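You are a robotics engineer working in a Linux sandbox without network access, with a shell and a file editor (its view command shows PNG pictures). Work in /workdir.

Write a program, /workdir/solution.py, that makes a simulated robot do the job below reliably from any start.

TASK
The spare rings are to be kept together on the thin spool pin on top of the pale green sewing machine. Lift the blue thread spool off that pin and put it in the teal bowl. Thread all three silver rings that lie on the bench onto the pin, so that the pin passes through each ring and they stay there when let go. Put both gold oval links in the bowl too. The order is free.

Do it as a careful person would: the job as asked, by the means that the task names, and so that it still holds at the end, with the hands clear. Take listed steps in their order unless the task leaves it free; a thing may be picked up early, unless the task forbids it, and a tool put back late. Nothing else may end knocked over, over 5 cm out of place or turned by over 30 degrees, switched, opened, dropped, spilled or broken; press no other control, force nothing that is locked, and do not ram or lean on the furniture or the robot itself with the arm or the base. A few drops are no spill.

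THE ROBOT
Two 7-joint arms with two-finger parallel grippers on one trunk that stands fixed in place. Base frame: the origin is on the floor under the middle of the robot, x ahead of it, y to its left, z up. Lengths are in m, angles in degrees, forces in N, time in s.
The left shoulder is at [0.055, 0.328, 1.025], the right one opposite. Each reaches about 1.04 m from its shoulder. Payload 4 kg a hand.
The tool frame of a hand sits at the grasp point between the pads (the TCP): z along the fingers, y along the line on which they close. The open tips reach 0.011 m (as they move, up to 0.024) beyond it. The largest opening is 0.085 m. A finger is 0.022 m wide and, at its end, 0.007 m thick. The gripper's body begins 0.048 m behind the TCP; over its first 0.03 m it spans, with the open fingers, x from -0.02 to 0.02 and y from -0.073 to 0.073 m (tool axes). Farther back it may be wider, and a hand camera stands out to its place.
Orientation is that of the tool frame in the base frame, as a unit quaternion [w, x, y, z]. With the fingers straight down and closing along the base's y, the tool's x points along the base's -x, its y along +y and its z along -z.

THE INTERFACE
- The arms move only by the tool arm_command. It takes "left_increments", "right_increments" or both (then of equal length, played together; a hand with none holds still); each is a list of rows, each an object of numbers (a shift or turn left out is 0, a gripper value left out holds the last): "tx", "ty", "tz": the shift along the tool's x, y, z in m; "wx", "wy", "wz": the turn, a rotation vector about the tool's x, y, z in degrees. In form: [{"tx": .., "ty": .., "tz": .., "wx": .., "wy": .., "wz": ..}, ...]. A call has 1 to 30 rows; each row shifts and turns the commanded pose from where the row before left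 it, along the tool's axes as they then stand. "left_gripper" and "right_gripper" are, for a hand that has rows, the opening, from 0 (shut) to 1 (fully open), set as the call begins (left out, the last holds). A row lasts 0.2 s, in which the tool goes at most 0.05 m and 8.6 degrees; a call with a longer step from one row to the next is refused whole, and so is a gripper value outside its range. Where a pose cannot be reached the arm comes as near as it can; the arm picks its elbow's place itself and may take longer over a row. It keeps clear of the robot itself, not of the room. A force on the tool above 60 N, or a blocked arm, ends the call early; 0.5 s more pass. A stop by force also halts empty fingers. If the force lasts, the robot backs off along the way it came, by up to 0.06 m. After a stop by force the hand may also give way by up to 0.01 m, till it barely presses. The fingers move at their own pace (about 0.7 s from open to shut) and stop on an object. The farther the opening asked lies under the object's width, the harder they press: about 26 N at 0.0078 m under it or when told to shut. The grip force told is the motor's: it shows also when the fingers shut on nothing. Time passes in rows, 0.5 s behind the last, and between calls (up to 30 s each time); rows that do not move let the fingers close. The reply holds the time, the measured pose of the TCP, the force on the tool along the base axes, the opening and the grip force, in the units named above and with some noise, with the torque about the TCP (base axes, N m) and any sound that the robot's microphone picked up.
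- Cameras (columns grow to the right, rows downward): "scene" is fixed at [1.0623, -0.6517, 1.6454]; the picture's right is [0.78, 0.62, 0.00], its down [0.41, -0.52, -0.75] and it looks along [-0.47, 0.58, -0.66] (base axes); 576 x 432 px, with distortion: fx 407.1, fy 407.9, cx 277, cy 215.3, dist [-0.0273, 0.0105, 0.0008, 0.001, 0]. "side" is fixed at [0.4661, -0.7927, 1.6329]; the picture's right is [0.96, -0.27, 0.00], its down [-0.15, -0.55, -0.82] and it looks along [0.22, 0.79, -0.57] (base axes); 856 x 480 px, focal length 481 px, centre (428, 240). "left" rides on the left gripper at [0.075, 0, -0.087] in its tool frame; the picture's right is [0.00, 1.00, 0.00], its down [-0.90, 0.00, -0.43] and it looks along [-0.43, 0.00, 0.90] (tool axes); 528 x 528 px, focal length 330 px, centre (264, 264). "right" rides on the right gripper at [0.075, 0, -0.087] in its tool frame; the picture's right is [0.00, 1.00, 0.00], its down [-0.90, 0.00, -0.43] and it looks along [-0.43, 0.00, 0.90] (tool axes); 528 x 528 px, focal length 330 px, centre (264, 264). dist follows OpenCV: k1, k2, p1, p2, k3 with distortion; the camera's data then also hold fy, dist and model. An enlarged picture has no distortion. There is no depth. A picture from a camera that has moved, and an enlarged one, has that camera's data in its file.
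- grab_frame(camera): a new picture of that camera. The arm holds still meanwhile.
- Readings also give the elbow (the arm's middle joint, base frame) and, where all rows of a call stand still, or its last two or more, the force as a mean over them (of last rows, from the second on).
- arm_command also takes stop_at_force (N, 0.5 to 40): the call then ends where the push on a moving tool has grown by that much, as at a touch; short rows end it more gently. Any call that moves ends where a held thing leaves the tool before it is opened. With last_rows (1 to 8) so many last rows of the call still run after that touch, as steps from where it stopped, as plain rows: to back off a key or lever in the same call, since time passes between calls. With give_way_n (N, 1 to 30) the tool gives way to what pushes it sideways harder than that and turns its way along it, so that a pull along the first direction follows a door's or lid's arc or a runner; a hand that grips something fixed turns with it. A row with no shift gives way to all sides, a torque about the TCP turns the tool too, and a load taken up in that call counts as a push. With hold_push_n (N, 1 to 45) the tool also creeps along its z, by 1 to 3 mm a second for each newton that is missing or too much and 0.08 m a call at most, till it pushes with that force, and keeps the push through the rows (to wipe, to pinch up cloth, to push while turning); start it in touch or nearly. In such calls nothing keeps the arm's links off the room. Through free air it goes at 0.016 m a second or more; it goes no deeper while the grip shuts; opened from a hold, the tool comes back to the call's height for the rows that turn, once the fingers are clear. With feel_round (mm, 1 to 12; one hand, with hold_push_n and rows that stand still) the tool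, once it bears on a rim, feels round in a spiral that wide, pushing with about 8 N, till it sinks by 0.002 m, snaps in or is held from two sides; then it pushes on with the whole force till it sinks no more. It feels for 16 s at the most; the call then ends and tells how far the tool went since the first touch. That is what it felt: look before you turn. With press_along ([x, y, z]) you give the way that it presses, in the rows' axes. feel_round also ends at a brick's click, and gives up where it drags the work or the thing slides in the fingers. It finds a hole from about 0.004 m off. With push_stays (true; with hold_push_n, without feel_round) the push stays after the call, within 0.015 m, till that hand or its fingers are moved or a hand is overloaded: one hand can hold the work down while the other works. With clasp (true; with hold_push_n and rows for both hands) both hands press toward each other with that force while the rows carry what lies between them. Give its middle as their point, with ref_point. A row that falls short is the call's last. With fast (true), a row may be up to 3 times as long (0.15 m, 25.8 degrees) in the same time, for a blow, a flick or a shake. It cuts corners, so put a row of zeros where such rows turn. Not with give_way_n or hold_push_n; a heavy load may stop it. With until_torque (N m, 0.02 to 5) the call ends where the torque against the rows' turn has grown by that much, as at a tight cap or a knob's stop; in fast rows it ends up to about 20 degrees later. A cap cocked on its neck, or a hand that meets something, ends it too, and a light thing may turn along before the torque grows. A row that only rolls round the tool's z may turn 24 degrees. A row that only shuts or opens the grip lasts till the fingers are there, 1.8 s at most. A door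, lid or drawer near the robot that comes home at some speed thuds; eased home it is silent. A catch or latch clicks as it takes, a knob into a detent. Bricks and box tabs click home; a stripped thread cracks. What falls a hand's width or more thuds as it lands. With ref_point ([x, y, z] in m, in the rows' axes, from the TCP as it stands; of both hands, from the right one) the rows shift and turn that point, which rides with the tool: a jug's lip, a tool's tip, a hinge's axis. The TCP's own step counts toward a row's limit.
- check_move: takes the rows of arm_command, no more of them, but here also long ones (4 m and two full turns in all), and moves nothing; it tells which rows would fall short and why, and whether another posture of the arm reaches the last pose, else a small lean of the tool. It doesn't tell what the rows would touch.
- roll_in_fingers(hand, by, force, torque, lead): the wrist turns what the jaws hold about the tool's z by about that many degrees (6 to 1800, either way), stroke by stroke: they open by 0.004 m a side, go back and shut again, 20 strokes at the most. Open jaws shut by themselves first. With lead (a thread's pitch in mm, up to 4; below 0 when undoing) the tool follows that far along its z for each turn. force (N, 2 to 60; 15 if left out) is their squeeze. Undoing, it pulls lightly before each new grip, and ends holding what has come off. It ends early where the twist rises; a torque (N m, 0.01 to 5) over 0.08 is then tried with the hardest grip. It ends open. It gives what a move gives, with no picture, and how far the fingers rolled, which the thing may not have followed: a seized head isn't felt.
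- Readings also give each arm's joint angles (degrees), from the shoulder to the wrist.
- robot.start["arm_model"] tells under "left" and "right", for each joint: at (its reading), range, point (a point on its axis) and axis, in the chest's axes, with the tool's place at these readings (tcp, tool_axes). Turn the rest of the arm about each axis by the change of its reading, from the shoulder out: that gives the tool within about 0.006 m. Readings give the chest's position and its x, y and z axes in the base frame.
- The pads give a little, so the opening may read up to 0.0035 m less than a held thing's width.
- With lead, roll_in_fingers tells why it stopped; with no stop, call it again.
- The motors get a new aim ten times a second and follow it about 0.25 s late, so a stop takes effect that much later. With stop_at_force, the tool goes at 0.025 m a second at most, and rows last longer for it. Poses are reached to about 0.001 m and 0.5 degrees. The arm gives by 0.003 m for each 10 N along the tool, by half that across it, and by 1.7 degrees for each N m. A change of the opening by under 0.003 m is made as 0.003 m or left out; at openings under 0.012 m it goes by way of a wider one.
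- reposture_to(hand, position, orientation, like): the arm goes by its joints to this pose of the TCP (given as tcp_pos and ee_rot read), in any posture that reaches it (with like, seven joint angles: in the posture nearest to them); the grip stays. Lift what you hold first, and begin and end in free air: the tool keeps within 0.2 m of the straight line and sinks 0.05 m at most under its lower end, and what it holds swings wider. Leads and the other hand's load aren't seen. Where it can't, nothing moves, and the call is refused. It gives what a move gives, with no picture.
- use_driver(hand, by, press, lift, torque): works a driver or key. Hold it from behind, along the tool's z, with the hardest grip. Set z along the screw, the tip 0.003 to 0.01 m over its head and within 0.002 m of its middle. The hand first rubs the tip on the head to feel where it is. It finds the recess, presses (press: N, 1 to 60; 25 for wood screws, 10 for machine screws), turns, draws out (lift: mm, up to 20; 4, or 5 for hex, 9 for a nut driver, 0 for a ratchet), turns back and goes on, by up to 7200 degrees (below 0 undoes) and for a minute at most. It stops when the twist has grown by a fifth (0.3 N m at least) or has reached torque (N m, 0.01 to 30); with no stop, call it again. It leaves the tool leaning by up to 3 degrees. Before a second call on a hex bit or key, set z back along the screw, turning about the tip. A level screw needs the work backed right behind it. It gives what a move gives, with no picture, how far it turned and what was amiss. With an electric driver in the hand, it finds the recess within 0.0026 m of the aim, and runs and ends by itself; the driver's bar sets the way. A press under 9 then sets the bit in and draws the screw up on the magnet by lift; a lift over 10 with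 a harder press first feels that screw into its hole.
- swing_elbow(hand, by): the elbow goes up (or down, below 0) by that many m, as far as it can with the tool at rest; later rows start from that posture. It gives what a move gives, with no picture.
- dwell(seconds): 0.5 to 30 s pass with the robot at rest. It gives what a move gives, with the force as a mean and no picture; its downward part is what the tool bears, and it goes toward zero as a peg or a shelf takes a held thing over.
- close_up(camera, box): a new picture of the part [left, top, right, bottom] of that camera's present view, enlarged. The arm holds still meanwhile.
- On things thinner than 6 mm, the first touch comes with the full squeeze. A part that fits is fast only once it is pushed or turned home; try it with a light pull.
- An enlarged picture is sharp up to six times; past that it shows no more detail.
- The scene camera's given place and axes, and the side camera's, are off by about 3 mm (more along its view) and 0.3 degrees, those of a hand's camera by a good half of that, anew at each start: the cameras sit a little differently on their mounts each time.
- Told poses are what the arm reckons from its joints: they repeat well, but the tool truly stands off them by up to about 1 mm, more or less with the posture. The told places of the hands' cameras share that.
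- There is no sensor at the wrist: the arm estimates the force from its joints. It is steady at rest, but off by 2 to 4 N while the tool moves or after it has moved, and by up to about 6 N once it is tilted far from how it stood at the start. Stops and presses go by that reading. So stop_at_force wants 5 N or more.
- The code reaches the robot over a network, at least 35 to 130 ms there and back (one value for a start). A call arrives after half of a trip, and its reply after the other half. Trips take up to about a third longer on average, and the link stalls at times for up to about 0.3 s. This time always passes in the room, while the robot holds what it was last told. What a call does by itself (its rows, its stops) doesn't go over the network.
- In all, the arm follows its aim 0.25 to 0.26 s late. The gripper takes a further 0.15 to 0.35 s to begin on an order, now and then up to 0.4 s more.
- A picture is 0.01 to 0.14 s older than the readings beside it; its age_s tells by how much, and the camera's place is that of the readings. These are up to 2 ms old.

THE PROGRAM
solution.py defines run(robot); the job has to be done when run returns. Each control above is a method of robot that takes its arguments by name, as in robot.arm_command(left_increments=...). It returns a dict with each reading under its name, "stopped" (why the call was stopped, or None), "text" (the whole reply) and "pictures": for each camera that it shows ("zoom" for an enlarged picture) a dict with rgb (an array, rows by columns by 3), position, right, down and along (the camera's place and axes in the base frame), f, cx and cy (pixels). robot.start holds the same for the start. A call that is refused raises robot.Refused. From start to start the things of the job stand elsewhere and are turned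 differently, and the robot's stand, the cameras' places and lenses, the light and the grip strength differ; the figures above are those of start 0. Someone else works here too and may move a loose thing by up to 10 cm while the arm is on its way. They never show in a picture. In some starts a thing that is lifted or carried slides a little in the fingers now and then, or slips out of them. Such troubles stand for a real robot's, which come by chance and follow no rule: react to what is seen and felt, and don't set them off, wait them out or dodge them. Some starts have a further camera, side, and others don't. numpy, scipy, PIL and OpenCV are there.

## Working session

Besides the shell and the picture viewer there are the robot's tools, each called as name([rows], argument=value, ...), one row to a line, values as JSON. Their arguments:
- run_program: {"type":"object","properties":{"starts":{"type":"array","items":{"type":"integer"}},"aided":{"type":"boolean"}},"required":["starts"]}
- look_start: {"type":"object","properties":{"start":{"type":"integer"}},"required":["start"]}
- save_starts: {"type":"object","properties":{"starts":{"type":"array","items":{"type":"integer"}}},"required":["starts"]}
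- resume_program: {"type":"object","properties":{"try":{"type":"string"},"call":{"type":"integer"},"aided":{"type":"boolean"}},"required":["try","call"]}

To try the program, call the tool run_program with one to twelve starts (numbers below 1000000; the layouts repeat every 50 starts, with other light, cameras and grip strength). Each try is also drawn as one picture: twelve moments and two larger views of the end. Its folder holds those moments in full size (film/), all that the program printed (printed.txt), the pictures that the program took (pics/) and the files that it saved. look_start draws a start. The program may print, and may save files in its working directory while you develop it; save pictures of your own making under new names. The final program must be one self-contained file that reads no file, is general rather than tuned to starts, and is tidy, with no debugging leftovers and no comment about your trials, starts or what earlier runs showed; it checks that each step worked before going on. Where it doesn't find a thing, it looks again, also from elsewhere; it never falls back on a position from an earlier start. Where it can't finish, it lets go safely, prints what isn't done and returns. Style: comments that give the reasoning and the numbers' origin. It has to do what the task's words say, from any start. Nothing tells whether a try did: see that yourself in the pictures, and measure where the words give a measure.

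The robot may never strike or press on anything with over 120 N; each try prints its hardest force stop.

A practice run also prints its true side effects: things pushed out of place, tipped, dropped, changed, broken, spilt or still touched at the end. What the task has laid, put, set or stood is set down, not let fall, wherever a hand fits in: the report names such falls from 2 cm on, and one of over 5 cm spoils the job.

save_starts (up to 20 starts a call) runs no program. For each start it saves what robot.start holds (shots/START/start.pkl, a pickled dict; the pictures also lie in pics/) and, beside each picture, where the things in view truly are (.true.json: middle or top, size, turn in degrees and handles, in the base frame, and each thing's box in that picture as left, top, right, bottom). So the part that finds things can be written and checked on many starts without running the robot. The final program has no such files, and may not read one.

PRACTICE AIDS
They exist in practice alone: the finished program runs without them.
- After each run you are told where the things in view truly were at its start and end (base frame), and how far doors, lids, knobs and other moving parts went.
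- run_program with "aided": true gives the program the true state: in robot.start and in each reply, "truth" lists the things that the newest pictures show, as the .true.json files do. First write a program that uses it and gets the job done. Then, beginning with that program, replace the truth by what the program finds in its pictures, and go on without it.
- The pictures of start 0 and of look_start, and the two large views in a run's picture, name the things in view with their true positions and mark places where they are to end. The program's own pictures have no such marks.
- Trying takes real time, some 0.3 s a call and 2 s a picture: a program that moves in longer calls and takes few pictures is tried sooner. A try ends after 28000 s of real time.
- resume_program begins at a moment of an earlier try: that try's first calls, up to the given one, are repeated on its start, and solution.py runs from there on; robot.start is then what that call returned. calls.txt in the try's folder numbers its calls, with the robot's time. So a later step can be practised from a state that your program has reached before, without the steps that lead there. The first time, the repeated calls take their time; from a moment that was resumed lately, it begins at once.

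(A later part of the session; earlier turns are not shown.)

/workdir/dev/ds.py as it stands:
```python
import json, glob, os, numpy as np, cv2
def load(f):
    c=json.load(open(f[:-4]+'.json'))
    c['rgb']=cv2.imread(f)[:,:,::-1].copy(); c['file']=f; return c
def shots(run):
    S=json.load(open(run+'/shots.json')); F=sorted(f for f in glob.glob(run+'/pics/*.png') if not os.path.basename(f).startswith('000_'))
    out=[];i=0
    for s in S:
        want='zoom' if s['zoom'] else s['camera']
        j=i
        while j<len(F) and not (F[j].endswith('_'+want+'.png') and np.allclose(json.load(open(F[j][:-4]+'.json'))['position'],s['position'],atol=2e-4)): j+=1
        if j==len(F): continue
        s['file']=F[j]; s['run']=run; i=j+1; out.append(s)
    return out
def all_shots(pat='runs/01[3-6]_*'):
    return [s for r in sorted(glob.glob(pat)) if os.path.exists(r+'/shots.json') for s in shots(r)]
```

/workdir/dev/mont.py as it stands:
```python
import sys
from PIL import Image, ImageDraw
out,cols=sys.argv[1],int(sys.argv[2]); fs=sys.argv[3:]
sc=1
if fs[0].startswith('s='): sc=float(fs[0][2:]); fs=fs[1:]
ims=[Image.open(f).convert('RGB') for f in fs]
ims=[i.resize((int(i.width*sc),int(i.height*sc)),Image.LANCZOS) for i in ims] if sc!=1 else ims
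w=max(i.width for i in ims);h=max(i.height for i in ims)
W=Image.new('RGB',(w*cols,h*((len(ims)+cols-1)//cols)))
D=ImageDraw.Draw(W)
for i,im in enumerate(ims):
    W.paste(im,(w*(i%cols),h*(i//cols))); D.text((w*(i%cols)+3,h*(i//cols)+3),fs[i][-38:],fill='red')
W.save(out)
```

```bash
cd /workdir/runs; sed -n '/#3[4-9]\]\|#[4-5][0-9]\]/p' 021_start5/log.txt | grep -v -E 'take_in|route|see_bowl|take_posture' | cut -c1-175 | head -34; echo ...; sed -n '/#9[0-9]\]\|#10[0-5]\]/p' 021_start5/log.txt | grep -v -E 'take_in|route|see_bowl|take_posture' | cut -c1-175
```

```text
[ 84.5 #34] INJECT link 0 [-0.2492  0.3094  0.8812] False
[ 84.5 #34] !! move Lost injected drop [0.6373 0.31   0.8812]
[ 92.7 #37] search ('link', (array([0.6373, 0.31  , 0.8812]), True))
[ 99.2 #39]  picture left [ 0.437  0.15   0.98  14.665 45.095] gap 0.0853 F [-0.2, -2.2, 0.9] q [  12   19  -53  127   76   62 -128]
[102.3 #41]  picture left [ 0.637  0.251  1.08  -7.867 14.977] gap 0.0853 F [-0.1, -1.6, -0.7] q [-25  46 -81  66  55  88 -33]
[106.9 #43]  picture left [ 0.643  0.329  0.925 75.459 -0.161] gap 0.0405 F [-0.7, -0.9, 0.9] q [ -24   55  -59   64   45   83 -103]
[106.9 #43]  in_bowl link [0.643 0.329 0.806] yaw 41 0.90 err [-1.8 -2.4 -0. ]
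[106.9 #43]  found_in_bowl True
[106.9 #43]  search {'link': 0, 'spool': 0, 'ring': 0}
[106.9 #43] put_away link [0.697 0.008 0.802] yaw 96 0.80
[106.9 #43]  choose_grasp left [  0.696   0.014   0.826 -83.599  40.   ] open 0.041 cost 2.1 
[116.6 #45]  picture left [  0.691   0.059   0.914 -83.58   40.02 ] gap 0.0405 F [1.8, -0.5, 0.2] q [-19  82 -97  63  60  68  42]
[116.6 #45]  sight link [0.7   0.006 0.802] yaw 96 0.84 err [ 1.1  0.6 -0. ]
[118.5 #47]  picture left [  0.7     0.018   0.84  -84.127  39.822] gap 0.0405 F [1.0, -0.3, 1.1] q [-14  88 -93  61  64  63  43]
[118.5 #47]  sight link [0.701 0.005 0.802] yaw 96 0.87 err [ 1.6 -0.2 -0. ]
[120.4 #48]  feel 0.0005 left [  0.7     0.011   0.824 -84.128  40.334] gap 0.0405 F [0.4, 0.5, 2.3] q [-14  89 -92  61  64  61  43]
[121.6 #49]  set_gap 0.0150 -> 0.0248
[129.9 #52]  picture left [ 0.59   0.244  0.923 60.731 27.894] gap 0.0248 F [-0.8, -1.4, 0.2] q [  10   38  -23   88   47   66 -113]
[133.6 #54]  feel 0.0012 left [ 0.644  0.338  0.841 60.681 15.069] gap 0.0248 F [-1.5, -1.1, 5.5] q [ -8  47 -25  82  40  55 -94]
[135.2 #55]  set_gap 0.0350 -> 0.0351
[137.0 #57]  picture left [ 0.632  0.319  0.921 60.84  14.94 ] gap 0.0351 F [-0.7, -1.2, -0.3] q [ -6  41 -27  78  35  65 -90]
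[137.0 #57]  in_bowl link [0.643 0.331 0.806] yaw 41 0.69 err [-1.5 -0.4 -0. ]
[137.0 #57]  put_away {'link': 1, 'spool': 0, 'ring': 0}
[140.9 #58] put_away link [0.643 0.329 0.806] yaw 41 0.66
[140.9 #58]  choose_grasp left [ 0.653  0.339  0.83  46.488 12.   ] open 0.031 cost 7.9 
...
[221.7 #91]  picture left [ 0.643  0.327  0.924 75.459  0.161] gap 0.0400 F [-0.7, -0.3, 0.5] q [-20  51 -47  65  35  78 -98]
[221.7 #91]  in_bowl spool [0.654 0.337 0.823] yaw 48 0.86 err [-1.2 -3.9 -5. ]
[221.7 #91]  found_in_bowl True
[221.7 #91]  search {'link': 2, 'spool': 0, 'ring': 0}
[221.7 #91] put_away spool [0.654 0.337 0.823] yaw 48 0.66
[221.7 #91]  choose_grasp left [ 0.653  0.336  0.838 48.     8.   ] open 0.038 cost 2.0 
[223.8 #93]  picture left [ 0.646  0.329  0.943 47.685  8.062] gap 0.0372 F [-0.4, -1.2, 0.7] q [-20  48 -51  70  44  76 -77]
[223.8 #93]  in_bowl spool [0.652 0.339 0.823] yaw 48 0.87 err [-2.5 -2.  -5. ]
[223.8 #93]  sight spool [0.652 0.339 0.823] yaw 48 0.87 err [-2.5 -2.  -5. ]
[225.4 #95]  picture left [ 0.649  0.334  0.885 47.793  7.954] gap 0.0372 F [-0.6, 0.6, 0.3] q [-21  52 -49  74  47  70 -80]
[225.4 #95]  in_bowl spool [0.653 0.339 0.823] yaw 48 0.84 err [-2.1 -1.8 -5. ]
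[225.4 #95]  sight spool [0.653 0.339 0.823] yaw 48 0.87 err [-2.1 -1.8 -5. ]
[228.9 #96]  feel -0.0005 left [ 0.653  0.339  0.836 48.408  7.953] gap 0.0372 F [-1.8, -0.5, 0.7] q [-20  55 -47  76  50  64 -83]
[230.8 #97]  set_gap 0.0220 -> 0.0312
[233.5 #99]  feel -0.0012 left [ 0.653  0.338  0.837 48.408  7.953] gap 0.0312 F [-0.7, -1.0, 1.5] q [-21  56 -48  76  50  65 -83]
[234.7 #100]  set_gap 0.0420 -> 0.0416
[236.5 #102]  picture left [ 0.645  0.329  0.922 48.142  8.01 ] gap 0.0416 F [-1.4, -0.3, 1.3] q [-21  49 -51  72  45  74 -79]
[236.5 #102]  in_bowl spool [0.651 0.338 0.823] yaw 48 0.87 err [-2.7 -1.6 -5. ]
[236.5 #102]  put_away {'link': 2, 'spool': 1, 'ring': 0}
[243.7 #104] put_away ring [0.702 0.121 0.803] up 0.87
[243.7 #104]  choose_grasp left [  0.694   0.123   0.823 -18.062  48.   ] open 0.057 cost 0.2 
```

```bash
cd /workdir/runs; sed -n '/#6[6-9]\]\|#7[0-9]\]\|#11[5-9]\]\|#12[0-8]\]/p' 021_start13/log.txt | grep -v -E 'take_in|route|see_bowl|take_posture|picture' | cut -c1-175; grep -h -A4 'INJECT ring' 021_start13/log.txt | grep -c .; grep -h -E 'put_away ring|take_in.*ring' 021_start13/log.txt | sed -n '/#14[4-9]\]\|#18[4-9]\]/p' | cut -c1-200
```

```text
[171.5 #66]  in_bowl link [0.731 0.3   0.806] yaw 74 0.91 err [1.6 0.9 0. ]
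[171.5 #66]  found_in_bowl True
[171.5 #66]  search {'link': 0, 'spool': 0, 'ring': 0}
[171.5 #66] put_away link [0.598 0.192 0.802] yaw 36 0.83
[171.5 #66]  choose_grasp left [ 0.593  0.189  0.826 35.85  40.   ] open 0.041 cost 1.7 
[177.9 #68]  sight link [0.598 0.19  0.802] yaw 36 0.87 err [1.8 0.6 0. ]
[179.8 #70]  sight link [0.598 0.19  0.802] yaw 36 0.89 err [1.6 1.  0. ]
[181.5 #71]  feel 0.0004 left [ 0.593  0.187  0.824 35.957 39.863] gap 0.0407 F [0.4, 0.0, 0.4] q [ 67  54  53 106 -10  18 -63]
[182.7 #72]  set_gap 0.0150 -> 0.0245
[190.4 #77]  feel 0.0013 left [ 0.733  0.302  0.841 57.383 15.168] gap 0.0245 F [0.0, 0.4, 2.1] q [ 25  60  42  59 -25  63 -51]
[191.6 #78]  set_gap 0.0350 -> 0.0353
[278.1 #115]  in_bowl spool [0.735 0.301 0.823] yaw 60 0.83 err [ 0.7 -0.8 -5. ]
[278.1 #115]  found_in_bowl True
[278.1 #115]  search {'link': 2, 'spool': 0, 'ring': 0}
[278.1 #115] put_away spool [0.735 0.301 0.823] yaw 60 0.66
[278.1 #115]  choose_grasp left [ 0.734  0.3    0.838 60.     8.   ] open 0.038 cost 4.3 
[279.9 #117]  in_bowl spool [0.735 0.301 0.823] yaw 60 0.84 err [ 0.7 -0.7 -5. ]
[279.9 #117]  sight spool [0.735 0.301 0.823] yaw 60 0.84 err [ 0.7 -0.7 -5. ]
[281.6 #119]  in_bowl spool [0.735 0.301 0.823] yaw 60 0.83 err [ 0.6 -0.9 -5. ]
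[281.6 #119]  sight spool [0.735 0.301 0.823] yaw 60 0.84 err [ 0.6 -0.9 -5. ]
[285.1 #120]  feel 0.0004 left [ 0.734  0.3    0.837 60.158  7.952] gap 0.0374 F [-0.6, 0.7, 0.4] q [ 21  62  43  52 -32  72 -49]
[286.9 #121]  set_gap 0.0220 -> 0.0310
[289.6 #123]  feel 0.0005 left [ 0.734  0.3    0.838 60.158  7.952] gap 0.0310 F [1.7, 0.4, 0.3] q [ 21  62  43  52 -32  72 -50]
[290.8 #124]  set_gap 0.0420 -> 0.0418
[292.6 #126]  in_bowl spool [0.736 0.301 0.823] yaw 60 0.86 err [ 0.7 -0.5 -5. ]
[292.6 #126]  put_away {'link': 2, 'spool': 1, 'ring': 0}
[296.3 #127] put_away ring [ 0.921 -0.294  0.803] up 0.87
[296.3 #127]  choose_grasp right [ 0.913 -0.294  0.823  2.394 48.   ] open 0.057 cost 0.5 
17
[332.9 #146]  take_in ring [ 0.59  -0.084  0.803] up 0.87 | ring [ 0.912 -0.235  0.803] up 0.84 | ring [ 0.788 -0.091  0.803] up 0.84
[332.9 #146] put_away ring [ 0.59  -0.084  0.803] up 0.87
[337.4 #148]  take_in ring [ 0.912 -0.235  0.803] up 0.84 | ring [ 0.786 -0.091  0.803] up 0.85 | ring [ 0.589 -0.082  0.803] up 0.87
[425.7 #186]  take_in ring [ 0.787 -0.045  0.803] up 0.84
[425.7 #186] put_away ring [ 0.787 -0.045  0.803] up 0.84
[429.4 #188]  take_in ring [ 0.786 -0.045  0.803] up 0.87
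```

```bash
cd /workdir; python3 - <<'EOF'
import sys; sys.path.insert(0,'dev')
from ds import *
S=shots('runs/021_start13')
for s in S:
    if s['position'][2]>1.17 and s['position'][0]>0.72: print(s['tag'], s['file'], np.round(s['position'],3))
EOF
```

```text
g runs/021_start13/pics/120_left.png [0.816 0.008 1.255]
g runs/021_start13/pics/122_left.png [ 0.845 -0.009  1.224]
g runs/021_start13/pics/191_right.png [ 0.834 -0.081  1.266]
g runs/021_start13/pics/207_right.png [ 0.776 -0.102  1.295]
g runs/021_start13/pics/235_right.png [ 0.833 -0.08   1.279]
```

```bash
cd /workdir; python3 dev/mont.py /tmp/m.png 3 runs/021_start13/pics/120_left.png runs/021_start13/pics/207_right.png runs/021_start13/pics/235_right.png
```

```text
(no output)
```

View /tmp/m.png

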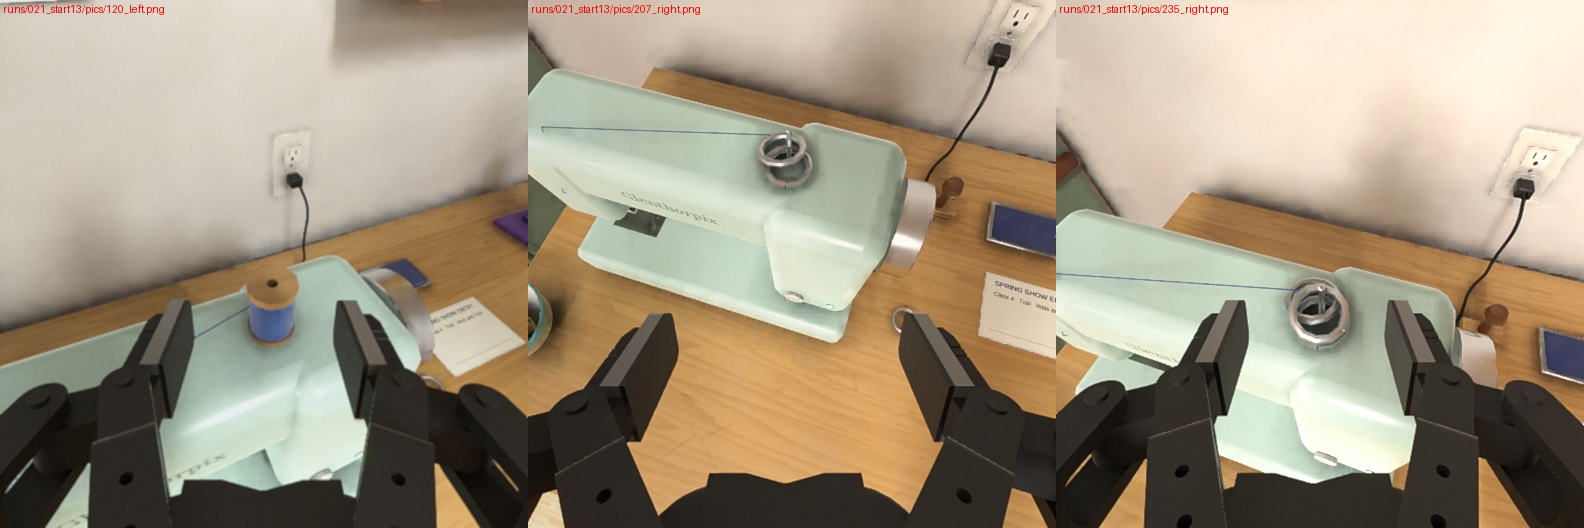

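```bash
cd /workdir/dev; wc -l p*.py x_*.py; cat mkd.sh; cat p1_geom.py p2_arm.py
```

```text
  307 p1_geom.py
  263 p2_arm.py
  224 p3_plan.py
  231 p4_see.py
   52 p4_truth.py
  152 p5_scout.py
  284 p6_job.py
   48 x_bowl.py
   50 x_grasp.py
   35 x_inj.py
   61 x_log.py
   60 x_slip.py
 1767 total
#!/bin/bash
/workdir/dev/mk.sh p1_geom.py p2_arm.py p3_plan.py p4_see.py p5_scout.py p6_job.py "$@"
"""Put the spool and the two links in the bowl, and thread the three rings on the spool pin."""
import contextlib
import copy
import functools
import itertools
from dataclasses import dataclass

import cv2
import numpy as np
from scipy import ndimage, optimize
from scipy.sparse import csgraph
from scipy.spatial.transform import Rotation

# ---------------------------------------------------------------------------
# The workplace. Sizes are measured ones, in m. The "site" frame has its origin
# under the spool pin, u towards the wall, v along the machine towards its
# needle; z stays the height above the floor. Where the site lies is seen anew.
# ---------------------------------------------------------------------------
BENCH_Z, BED_Z, TOP_Z, PIN_TOP_Z = 0.800, 0.850, 1.070, 1.110
FLOORS = (BENCH_Z, BED_Z, TOP_Z)   # where a thing can come to lie
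BENCH_U, BENCH_V = (-0.375, 0.325), (-0.75, 0.41)
MACHINE = np.array([  # boxes as u, v and z ranges
    [-0.090, 0.090, -0.100, 0.300, BENCH_Z, BED_Z],   # bed
    [-0.060, 0.060, -0.092, 0.010, BED_Z, TOP_Z],     # pillar
    [-0.045, 0.045, 0.000, 0.292, 0.980, TOP_Z],      # arm
    [-0.048, 0.048, 0.222, 0.292, 0.925, TOP_Z]])     # head
OUTLINE = np.array([[-0.090, 0.090, -0.124, 0.300, 0, 2]])   # the room over it and its hand wheel
FITTINGS = np.array([
    [-0.045, 0.045, -0.124, -0.092, 0.975, 1.065],    # hand wheel
    [-0.074, -0.060, -0.045, -0.005, 0.880, 0.920],   # start button, with room to spare
    [-0.025, 0.030, 0.230, 0.315, BED_Z, 0.940],      # needle, foot and lifter
    [-0.003, 0.003, -0.003, 0.003, TOP_Z, PIN_TOP_Z],  # spool pin
    [0.130, 0.600, -0.450, -0.150, BENCH_Z, 0.890],   # stamp and ink pad
    [0.170, 0.600, -1.000, -0.300, 1.120, 1.700],     # drawers on the wall
    [0.320, 0.600, -2.000, 2.000, 0.000, 2.500],      # wall
    [-0.200, 0.600, 0.600, 2.000, 0.000, 2.500]])     # cabinet

# In this order: links lie flat only in an empty bowl, and the rings need the bare pin.
WANTED = {"link": 2, "spool": 1, "ring": 3}
RING_R, RING_WIRE = 0.018, 0.003                      # centre line and wire radius: 42 mm over all
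LINK_A, LINK_B, LINK_WIRE = 0.0225, 0.0105, 0.002     # half axes of the centre line: 49 x 25 mm
SPOOL_R, SPOOL_H = 0.016, 0.045
BOWL_R, BOWL_H, BOWL_FLOOR = 0.059, 0.061, 0.004
# The middle of the bowl's wall as (radius, height); the wall is 7 mm thick.
BOWL_WALL = np.array([[0, .0005], [.0295, .0005], [.043, .021], [.052, .037], [.0585, .0575]])
BOWL_HALF_WALL = 0.0035

UP = np.array([0.0, 0.0, 1.0])
FULL_GAP = 0.085


def heading(degrees):
    """Level unit vectors at these angles from the base's x axis."""
    a = np.radians(degrees)
    return np.stack([np.cos(a), np.sin(a), np.zeros_like(a)], -1)


def bearing(vector):
    return np.degrees(np.arctan2(vector[..., 1], vector[..., 0]))


def wrap(degrees, period=360.0):
    return (degrees + period / 2) % period - period / 2


def apart(points, other):
    """Distance as seen from above."""
    return np.linalg.norm((points - other)[..., :2], axis=-1)


def grid(*ranges):
    """Every combination of the given values, as one flat array for each range."""
    return [g.ravel().astype(float) for g in np.meshgrid(*ranges, indexing="ij")]


# A pose of a hand is five numbers: the TCP, the azimuth towards which the fingers
# lean, and their tilt from straight down. The jaws then always close along a level
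# line, as things that lie flat need, and the camera rides on the upper side.
def tool_axes(azimuth, tilt):
    ahead, t = heading(np.asarray(azimuth, float)), np.radians(tilt)[..., None]
    x, z = ahead * np.cos(t) + UP * np.sin(t), ahead * np.sin(t) - UP * np.cos(t)
    return np.stack([x, np.cross(z, x), z], -1)


def pose_for(point, azimuth, tilt, in_tool=(0, 0, 0)):
    """The poses that bring the tool's point in_tool to point."""
    azimuth, tilt, _ = np.broadcast_arrays(np.asarray(azimuth, float), np.asarray(tilt, float), point[..., 0])
    offset = (tool_axes(azimuth, tilt) @ np.asarray(in_tool, float)[..., None])[..., 0]
    return np.concatenate([point - offset, azimuth[..., None], tilt[..., None]], -1)


def to_base(poses, points):
    """Points given in the tool frame, for each of the poses."""
    axes = tool_axes(poses[..., 3], poses[..., 4])
    return poses[..., None, :3] + points @ np.swapaxes(axes, -1, -2)


def to_tool(pose, points):
    return (points - pose[:3]) @ tool_axes(pose[3], pose[4])


def shifted(poses, shift):
    moved = np.array(poses, float)
    moved[..., :3] += shift
    return moved


def backed(poses, distance):
    """The poses drawn back along the fingers."""
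    return shifted(poses, -distance * tool_axes(poses[..., 3], poses[..., 4])[..., 2])


def between(start, end, step, turn):
    """Poses from start (left out) to end, at most step (m) and turn (degrees) apart."""
    change = end - start
    count = max(1, int(np.ceil(max(np.linalg.norm(change[:3]) / step, np.hypot(*change[3:]) / turn))))
    return start + change * np.linspace(0, 1, count + 1)[1:, None]


def tip_reach(gap):
    """How far the finger tips stand beyond the TCP. The fingers swing on 57.5 mm
    links, so this grows from 11 mm (open) to 24 mm (shut)."""
    return np.sqrt(0.0575 ** 2 - (gap / 2 - 0.0057) ** 2) - 0.033


def hand_balls(gap):
    """The hand at this opening as balls (x, y, z, radius) in the tool frame."""
    half, tip = gap / 2, tip_reach(gap)
    swing = np.radians(40) - np.arcsin((half - 0.0057) / 0.0575)
    knuckle = (0.0306 + 0.0315 * np.cos(swing) + 0.0038 * np.sin(swing),
               -0.0835 + 0.0315 * np.sin(swing) - 0.0038 * np.cos(swing))
    bars = [  # (y, z) of both ends, half the bar's width along x, radius, count
        ((half + 0.004, tip - 0.004), (half + 0.004, tip - 0.034), 0.0075, 0.004, 5),   # pad
        ((half + 0.008, tip - 0.014), (half + 0.012, tip - 0.040), 0.001, 0.007, 3),    # its back
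        ((half + 0.0255, tip - 0.051), knuckle, 0.007, 0.007, 6),                       # outer link
        ((half + 0.0075, tip - 0.0445), (0.0132, -0.0775), 0.013, 0.007, 4)]            # inner link
    balls = [(sx * x, sy * y, z, radius) for a, b, x, radius, count in bars
             for y, z in np.linspace(a, b, count) for sx in (-1, 1) for sy in (-1, 1)]
    balls += [(0, y, -0.080, 0.020) for y in (-0.042, -0.02, 0, 0.02, 0.042)]           # palm
    balls += [(0, 0, z, 0.042) for z in np.arange(-0.115, -0.28, -0.03)] + [(0, 0, -0.31, 0.06)]
    balls += [(0.082, 0, -0.102, 0.022), (0.056, 0, -0.115, 0.012)]                     # camera
    balls += [(0.055, y, -0.155, 0.025) for y in (-0.028, 0, 0.028)]                    # wrist housing
    balls += [(-0.045, y, z, 0.018) for y in (-0.006, 0.006) for z in (-0.096, -0.112)]  # plug box
    return np.array(balls)


def box_distance(points, boxes):
    """Distance to the nearest of the boxes; below 0 inside one."""
    middle, half = (boxes[:, 1::2] + boxes[:, ::2]) / 2, (boxes[:, 1::2] - boxes[:, ::2]) / 2
    out = np.abs(points[..., None, :] - middle) - half
    return (np.linalg.norm(np.maximum(out, 0), axis=-1) + np.minimum(out.max(-1), 0)).min(-1)


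def bowl_distance(points, foot):
    """Distance to the wall of the bowl that stands at foot, from inside or outside."""
    local = points - foot
    flat = np.stack([np.hypot(local[..., 0], local[..., 1]), local[..., 2]], -1)[..., None, :]
    start, edge = BOWL_WALL[:-1], np.diff(BOWL_WALL, axis=0)
    along = np.clip(((flat - start) * edge).sum(-1) / (edge ** 2).sum(-1), 0, 1)
    return np.linalg.norm(flat - start - along[..., None] * edge, axis=-1).min(-1) - BOWL_HALF_WALL


@dataclass(eq=False)
class Thing:
    """A ring, link or spool, or one of the rosettes that are to be left alone.
    Its axis is a link's length, or a spool's or ring's bore."""
    kind: str
    centre: np.ndarray
    axis: np.ndarray
    score: float = 1.0   # how well a picture agreed with it

    @property
    def upright(self):
        return abs(self.axis[2]) > 0.7

    @property
    def half_height(self):
        spool = SPOOL_H / 2 if self.upright else SPOOL_R
        return {"ring": RING_WIRE, "link": LINK_WIRE, "spool": spool, "rosette": 0.006}[self.kind]

    @property
    def floor(self):
        return self.centre[2] - self.half_height

    @property
    def width(self):
        """As the jaws take it. The ring has twelve flats, and they find two of them."""
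        return {"ring": 0.041, "link": 2 * (LINK_B + LINK_WIRE), "spool": 2 * SPOOL_R}[self.kind]

    def unlike(self, other):
        """About how far its ends lie from those of another."""
        return apart(self.centre, other.centre) + LINK_A * np.linalg.norm(np.cross(self.axis, other.axis))

    def balls(self):
        """Its shape as balls (x, y, z, radius)."""
        turn = np.radians(np.arange(0, 360, 30))[:, None]
        side = np.cross(self.axis, heading(0.0) if self.upright else UP)
        side /= np.linalg.norm(side)
        circle = np.cos(turn) * side + np.sin(turn) * np.cross(self.axis, side)
        if self.kind == "ring":
            points, radius = RING_R * circle, RING_WIRE
        elif self.kind == "link":
            points, radius = LINK_A * np.cos(turn) * self.axis + LINK_B * np.sin(turn) * side, LINK_WIRE
        else:
            radius = 0.003
            points = np.vstack([(SPOOL_R - radius) * circle + end * (SPOOL_H / 2 - radius) * self.axis
                                for end in (-1, 0, 1)])
        return np.column_stack([self.centre + points, np.full(len(points), radius)])


class Site:
    """Where the machine stands, and with it the bench; and what is known of the things there."""

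    def __init__(self, pin, yaw):
        self.pin, self.yaw = np.array([pin[0], pin[1], 0.0]), yaw
        self.bowl = None                         # the middle of its foot
        self.things = []                         # what still lies about
        self.done = dict.fromkeys(WANTED, 0)     # what is in its place
        self.first_link = None                   # as it was seen in the bowl
        self.tries = []                          # place and azimuth of each attempt at a thing

    @property
    def axes(self):
        return np.column_stack([heading(self.yaw), heading(self.yaw + 90), UP])

    def local(self, points):
        return (points - self.pin) @ self.axes

    def base(self, points):
        return np.asarray(points, float) @ self.axes.T + self.pin

    def forget(self, thing):
        """Drop what is noted at this thing's place, and give it. Two things are 25 mm apart at least."""
        same = [old for old in self.things if old.kind == thing.kind and apart(old.centre, thing.centre) < 0.02]
        self.things = [old for old in self.things if old not in same]
        return same

    def note(self, thing):
        thing.score = max(old.score for old in (thing, *self.forget(thing)))
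        self.things.append(thing)

    def tried(self, thing):
        """The azimuths from which the thing was tried where it now lies."""
        return [azimuth for place, azimuth in self.tries if np.linalg.norm(place - thing.centre) < 0.02]

    def on_pin(self, thing):
        return apart(thing.centre, self.pin) < 0.016 and thing.centre[2] > TOP_Z and thing.upright

    def in_bowl(self, thing):
        return self.bowl is not None and apart(thing.centre, self.bowl) < 0.04

    def inside_bench(self, points):
        """How far the points lie inside the bench's outline, seen from above."""
        u, v = np.moveaxis(self.local(points)[..., :2], -1, 0)
        return np.minimum(np.minimum(u - BENCH_U[0], BENCH_U[1] - u), np.minimum(v - BENCH_V[0], BENCH_V[1] - v))

    def floor_under(self, points):
        """The height of the surface under each point; 0 beside the bench."""
        local = self.local(points)[..., None, :]
        within = ((local[..., :2] > MACHINE[:, 0:4:2]) & (local[..., :2] < MACHINE[:, 1:4:2])).all(-1)
        tops = MACHINE[:, 5] * (within & (local[..., 2] > MACHINE[:, 4]))
        return np.maximum(tops.max(-1), BENCH_Z * (self.inside_bench(points) > -0.01))

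    def hazard(self, points):
        """How bad it would be if a carried thing slipped out at each point. It is to stay on the
        open bench. It goes the farther the higher it falls from, and an edge sets it rolling."""
        fall = np.abs(points[..., 2] - self.floor_under(points))
        by_machine = box_distance(self.local(points), OUTLINE) < 0.035
        by_edge = np.clip(1 - self.inside_bench(points) / (0.05 + 0.4 * fall), 0, 2)
        over_bowl = apart(points, self.bowl) < BOWL_R + 0.03
        over_things = sum(apart(points, thing.centre) < 0.05 for thing in self.things)
        return (1 + 3 * by_machine + 4 * by_edge + 6 * over_bowl + over_things) * (0.5 + fall / 0.1)

    def spots(self):
        """Places, 3 cm apart, at which a small thing could lie."""
        u, v, floor = grid(np.arange(-0.36, 0.3, 0.03), np.arange(-0.72, 0.41, 0.03), FLOORS)
        points = self.base(np.column_stack([u, v, floor + RING_WIRE]))
        return points[self.floor_under(points) == floor]

    def hides(self, eye, points):
        """Whether the machine or the bowl is in the line of sight to each point."""
        start, sight = self.local(eye), self.local(points) - self.local(eye) + 1e-9
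        faces = (MACHINE.reshape(-1, 3, 2) - start[:, None]) / sight[..., None, :, None]
        enter, leave = faces.min(-1).max(-1), faces.max(-1).min(-1)
        hidden = ((enter < leave) & (enter < 1) & (leave > 0)).any(-1)
        if self.bowl is not None:
            to_rim = (BENCH_Z + BOWL_H - eye[2]) / sight[..., 2:]
            through_rim = apart(eye + to_rim * (points - eye), self.bowl) < BOWL_R
            hidden |= (points[..., 2] < BED_Z) & (through_rim | (apart(points, self.bowl) < 0.04))
        return hidden

    def clearance(self, poses, balls, floor=None, bowl=True, pin=True, avoid=()):
        """The least free room round these balls of the tool frame, for each pose.
        What lies under the height floor is left out: the fingers are to touch it."""
        points = to_base(poses, balls[:, :3])
        boxes = np.vstack([MACHINE, FITTINGS])
        boxes = boxes[(boxes[:, 5] > (floor or 0) + 1e-4) & (pin | (boxes[:, 5] != PIN_TOP_Z))]
        room = box_distance(self.local(points), boxes)
        if floor is None:
            room = np.minimum(room, points[..., 2] - BENCH_Z)
        if bowl and self.bowl is not None:
            room = np.minimum(room, bowl_distance(points, self.bowl))
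        for thing in avoid:   # as an upright cylinder round it
            radius = {"ring": 0.021, "link": 0.023, "spool": 0.026, "rosette": 0.045}[thing.kind]
            above = points[..., 2] - thing.centre[2] - thing.half_height
            room = np.minimum(room, np.maximum(apart(points, thing.centre) - radius, above))
        return (room - balls[:, 3]).min(-1)

# ---------------------------------------------------------------------------
# Moving an arm
# ---------------------------------------------------------------------------
class Setback(Exception):
    """A step did not work; the job looks again and goes on from what it sees."""


class Stuck(Setback):
    """An arm finds no way to a pose, or does not arrive there."""


class Lost(Setback):
    """A thing is not in the fingers, or not where it was last known to be."""

    def __init__(self, what, place, silent=False):
        super().__init__(what)
        self.place = place
        self.silent = silent   # it fell without a thud, so by less than a hand's width


class Arm:
    def __init__(self, robot, hand):
        self.robot, self.hand, self.reading = robot, hand, robot.start
        model = robot.start["arm_model"][hand]
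        joints = np.array(model["point"]) + robot.start["chest position"]
        self.upper, self.fore = np.linalg.norm(joints[3] - joints[1]), np.linalg.norm(joints[5] - joints[3])
        self.palm = np.linalg.norm(np.array(model["tcp"]) - model["point"][5])   # wrist to TCP
        self.shoulder = np.array([*joints[0, :2], joints[1, 2]])
        self.first_axis = np.sign(model["axis"][0][2])
        self.aim = np.zeros(5)  # the commanded pose
        self.sync()
        self.gap = self.asked = self.read("finger_gap")
        self.load = None        # the balls of the held thing, in the tool frame
        self.way_out = []       # the poses by which it leaves a tight place
        self.partner = None     # the other arm
        # It waits outwards, well above the machine, and so far out that the upper arm leans forwards.
        azimuth = 40 * np.sign(self.shoulder[1])
        self.parking = np.array([*(self.shoulder + 0.48 * heading(azimuth))[:2], 1.20, azimuth, 12])

    def read(self, name):
        return self.reading[f"{self.hand}_{name}"]

    def measured_axes(self):
        w, x, y, z = self.read("ee_rot")
        return Rotation.from_quat([x, y, z, w]).as_matrix()

    def measured(self):
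        """The pose that the arm reports."""
        axes = self.measured_axes()
        azimuth = self.aim[3] + wrap(bearing(axes[:, 1]) + 90 - self.aim[3])
        return np.array([*self.read("tcp_pos"), azimuth, np.degrees(np.arctan2(axes[2, 0], -axes[2, 2]))])

    def sync(self):
        """Rows are steps from the last command, and a stop leaves that command known
        only to 2 mm. At rest in free air the reading tells where it is."""
        self.aim, self.axes = self.measured(), self.measured_axes()

    def balls(self, gap=None):
        hand = hand_balls(self.gap if gap is None else gap)
        return hand if self.load is None else np.vstack([hand, self.load])

    def load_place(self):
        return to_base(self.measured(), self.load[:, :3]).mean(0)

    def facing(self, point):
        """The azimuth of a point as seen from the shoulder."""
        return bearing(np.asarray(point)[..., :3] - self.shoulder)

    def triangle(self, poses):
        """Shoulder to wrist, and the angles from upright of upper arm and forearm, elbow up."""
        wrist = backed(poses, self.palm)[..., :3] - self.shoulder
        span = np.linalg.norm(wrist, axis=-1)
        line = np.arccos(wrist[..., 2] / span)

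        def corner(near, far):
            return np.arccos(np.clip((near ** 2 + span ** 2 - far ** 2) / (2 * near * span), -1, 1))
        return wrist, line - corner(self.upper, self.fore), line + corner(self.fore, self.upper)

    def strain(self, poses):
        """0 for a pose that the arm takes with ease, 1 at the edge of what it can do."""
        wrist, upper, fore = self.triangle(poses)
        span, plane = np.linalg.norm(wrist, axis=-1), bearing(wrist)
        forearm = heading(plane) * np.sin(fore)[..., None] + UP * np.cos(fore)[..., None]
        fingers = tool_axes(poses[..., 3], poses[..., 4])[..., 2]
        bend = np.degrees(np.arccos(np.clip((forearm * fingers).sum(-1), -1, 1)))
        return np.maximum.reduce([
            np.clip(1 - np.degrees(upper) / 12, 0, 0.7),          # upright, two joints share one axis and wind up
            1 - (self.upper + self.fore - 0.006 - span) / 0.06,   # elbow 14 degrees short of straight
            1 - (span - 0.275) / 0.08,                            # elbow 7 degrees short of its stop
            1 - (np.hypot(wrist[..., 0], wrist[..., 1]) - 0.12) / 0.08,   # wrist over the shoulder
            1 - (75 + np.sign(self.shoulder[1]) * plane) / 20,    # forearm across the chest
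            1 - (110 - bend) / 15,                                # the wrist bends 117 degrees
            1 - (140 - np.abs(poses[..., 3] - plane)) / 60])      # the hand rolls 175 degrees

    def wound(self):
        """Whether the joints have drifted so far from the working posture that one may meet its stop."""
        angles = np.array(self.read("joint angles"))
        return angles[1] < 0 or np.abs(angles[2::2]).max() > 50

    def take_posture(self):
        """Go by the joints to the parking pose in the working posture: elbow up, camera
        on top, and the three rolling joints at the middle of their range."""
        pose = self.parking
        wrist, upper, fore = self.triangle(pose)
        upper, fore = np.degrees([upper, fore])
        like = [self.first_axis * bearing(wrist), upper, 0, fore - upper, 0, 180 - pose[4] - fore, 0]
        x, y, z, w = Rotation.from_matrix(tool_axes(pose[3], pose[4])).as_quat()
        try:
            self.reading = self.robot.reposture_to(hand=self.hand, position=pose[:3].tolist(), like=[
                float(angle) for angle in like], orientation=[float(c) for c in (w, x, y, z)])
        except self.robot.Refused as refusal:
            raise Stuck(f"the {self.hand} arm cannot take its posture: {refusal}")
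        self.aim, self.axes = pose.copy(), tool_axes(pose[3], pose[4])
        self.check_arrival(pose)

    def check_arrival(self, pose):
        now = self.measured()
        if self.reading["stopped"] or np.linalg.norm(now[:3] - pose[:3]) > 0.008 or np.abs(now - pose)[3:].max() > 3:
            self.sync()
            raise Stuck(f"the {self.hand} arm did not get there ({self.reading['stopped']})")

    def play(self, poses, **options):
        """One call through up to 30 poses. Says whether it ran to its end."""
        rows, last, axes = [], self.aim, self.axes
        for pose in poses:
            new_axes = tool_axes(pose[3], pose[4])
            step = [*(pose - last)[:3] @ axes, *Rotation.from_matrix(axes.T @ new_axes).as_rotvec(degrees=True)]
            rows.append({name: float(value) for name, value in zip(("tx", "ty", "tz", "wx", "wy", "wz"), step)})
            last, axes = pose, new_axes
        try:
            self.reading = self.robot.arm_command(**{f"{self.hand}_increments": rows}, **options)
        except self.robot.Refused as refusal:
            raise Stuck(f"the {self.hand} arm refuses a move: {refusal}")
        self.aim, self.axes = last.copy(), axes
        if self.reading["stopped"]:
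            self.sync()
        if self.load is not None and (self.told_loss() or self.read("finger_gap") < self.asked + 0.003):
            place, heard, self.load = self.load_place(), self.reading["text"], None
            heard += self.robot.dwell(seconds=1)["text"]   # till it has landed
            raise Lost("it slipped out of the fingers", place, silent="thud" not in heard)
        return not self.reading["stopped"]

    def told_loss(self):
        return "left the tool" in (self.reading["stopped"] or "")

    def gripper(self, gap):
        """The option of arm_command that sets this opening."""
        self.gap = self.asked = gap
        return {f"{self.hand}_gripper": float(np.clip(gap / FULL_GAP, 0, 1))}

    def move(self, *stations, step=0.03, **options):
        """Through the stations along straight lines, at step m and 6 degrees a row at most."""
        poses = np.vstack([between(a, b, step, 6.0) for a, b in zip((self.aim, *stations), stations)])
        for part in np.array_split(poses, int(np.ceil(len(poses) / 30))):
            if not self.play(part, **options) and self.told_loss():   # late news of a loss that is known
                self.play(part)
            self.check_arrival(part[-1])

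    def feel(self, goal, force=6):
        """Creep to goal, or until something is touched; 6 N is just above the error of the
        force reading. Gives how far above goal the hand ends."""
        poses = between(self.aim, goal, 0.004, 2.0)
        for part in np.array_split(poses, int(np.ceil(len(poses) / 30))):
            if not self.play(part, stop_at_force=force):
                break
        return self.measured()[2] - goal[2]

    def back_out(self):
        way, self.way_out = self.way_out, []
        if way:
            self.move(*way, step=0.015)

    def set_gap(self, gap):
        """Set the fingers, which lets go of what they hold. Gives the opening reached."""
        self.load, before = None, self.read("finger_gap")
        options = self.gripper(gap)
        for _ in range(3):   # until they stand; the gripper may begin late
            self.play([self.aim], **options)
            self.gap = self.read("finger_gap")
            if abs(self.gap - gap) < 0.002 or (abs(self.gap - before) > 0.003 and self.read("grip_force") > 10):
                break
        return self.gap

    def roadmap(self, site, ends):
        """Stations for a way between two poses, these first and last, and the cost of each leg.
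        They lie over the open bench and in front of the ends, with the hand turned as at either end."""
        held = np.zeros(3) if self.load is None else self.load[:, :3].mean(0)
        start, goal = tips = to_base(ends, held[None])[:, 0]
        u, v, z = grid((-0.31, -0.22, -0.13), np.arange(-0.5, 0.4, 0.1), 0)
        places = np.vstack([site.base(np.column_stack([u, v, z])),
                            *(tips - out * heading(site.yaw) for out in (0, 0.045, 0.09, 0.135, 0.2))])
        heights = [z for z in (*tips[:, 2], *tips[:, 2] + 0.05, 1.0, 1.17, 1.23) if z >= tips[:, 2].min()]
        points = np.vstack([start, *(places * [1, 1, 0] + z * UP for z in heights), goal])
        a, b = np.triu_indices(len(points))
        passed = points[a] + np.linspace(0.04, 0.96, 12)[:, None, None] * (points[b] - points[a])
        toll = np.where(passed[..., 2] < site.floor_under(passed), np.inf,
                        1 if self.load is None else site.hazard(passed))
        tolls = np.empty((len(points), len(points)))
        tolls[a, b] = tolls[b, a] = toll.mean(0)
        stations = np.vstack([pose_for(points, *end[3:], held) for end in ends])
        lengths = np.linalg.norm(points[:, None] - points, axis=-1) + 0.01   # a corner counts as 1 cm,
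        turned = lengths + 0.001 * np.hypot(*(ends[1] - ends[0])[3:])        # a degree as 1 mm
        return stations, np.block([[lengths, turned], [turned, lengths]]) * np.tile(tolls, (2, 2))

    def route(self, site, goal):
        """The stations of a free way to goal: the shortest, or with a load the least hazardous."""
        ends, balls = np.array([self.aim, goal]), self.balls()
        tall = [thing for thing in site.things if thing.kind == "spool"]
        # 25 mm of room, but near an end no more than there is at that end.
        end_room = np.minimum(site.clearance(ends, balls, avoid=tall), 0.025) - 0.002
        allowed = max(1.0, self.strain(ends).max() + 0.02)

        def free(poses):
            away = np.linalg.norm(poses[:, None, :3] - ends[:, :3], axis=-1)
            need = np.minimum(0.025, (end_room + 0.2 * away).min(1))
            return (self.strain(poses) <= allowed) & (site.clearance(poses, balls, avoid=tall) >= need)

        if self.load is None and free(between(*ends, 0.012, 5.0)).all():
            return [goal]
        stations, costs = self.roadmap(site, ends)
        usable = free(stations)
        stations, costs = stations[usable], costs[np.ix_(usable, usable)]

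        @functools.cache
        def open_leg(a, b):
            return free(between(stations[a], stations[b], 0.012, 5.0)).all()

        for _ in range(1500):   # only the legs of the best way so far are checked, as that takes the time
            totals, following = csgraph.dijkstra(costs, indices=len(costs) - 1, return_predecessors=True)
            if np.isinf(totals[0]):
                break
            way = [0]
            while following[way[-1]] >= 0:
                way.append(following[way[-1]])
            blocked = [(a, b) for a, b in zip(way, way[1:]) if not open_leg(a, b)]
            if not blocked:
                return list(stations[way[1:]])
            for a, b in blocked:
                costs[a, b] = costs[b, a] = np.inf
        raise Stuck(f"no free way for the {self.hand} hand")

    def park(self, site):
        """Out of the other arm's way, with the joints unwound."""
        if np.linalg.norm((self.aim - self.parking)[:3]) > 0.02:
            try:
                self.move(*self.route(site, self.parking), step=0.04)
            except Stuck:
                if self.aim[2] < 1.19:   # a change of posture sinks by 5 cm and must stay over the spool
                    raise
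        if self.wound() or np.linalg.norm((self.aim - self.parking)[:3]) > 0.02:
            try:
                self.take_posture()
            except Stuck:   # a wrist that has flipped over swings less wide from a straighter pose
                self.move(pose_for(self.parking[:3] + 0.12 * heading(self.parking[3]), self.parking[3], 50))
                self.take_posture()

    def travel(self, site, goal, *beyond, gap=None):
        """Go to goal by a free way and on through the poses beyond it, and set the empty
        fingers meanwhile. One arm works at a time."""
        self.partner.park(site)
        options = {} if gap is None else self.gripper(gap)
        self.move(*self.route(site, goal), *beyond, step=0.04 if self.load is None else 0.03, **options)
```

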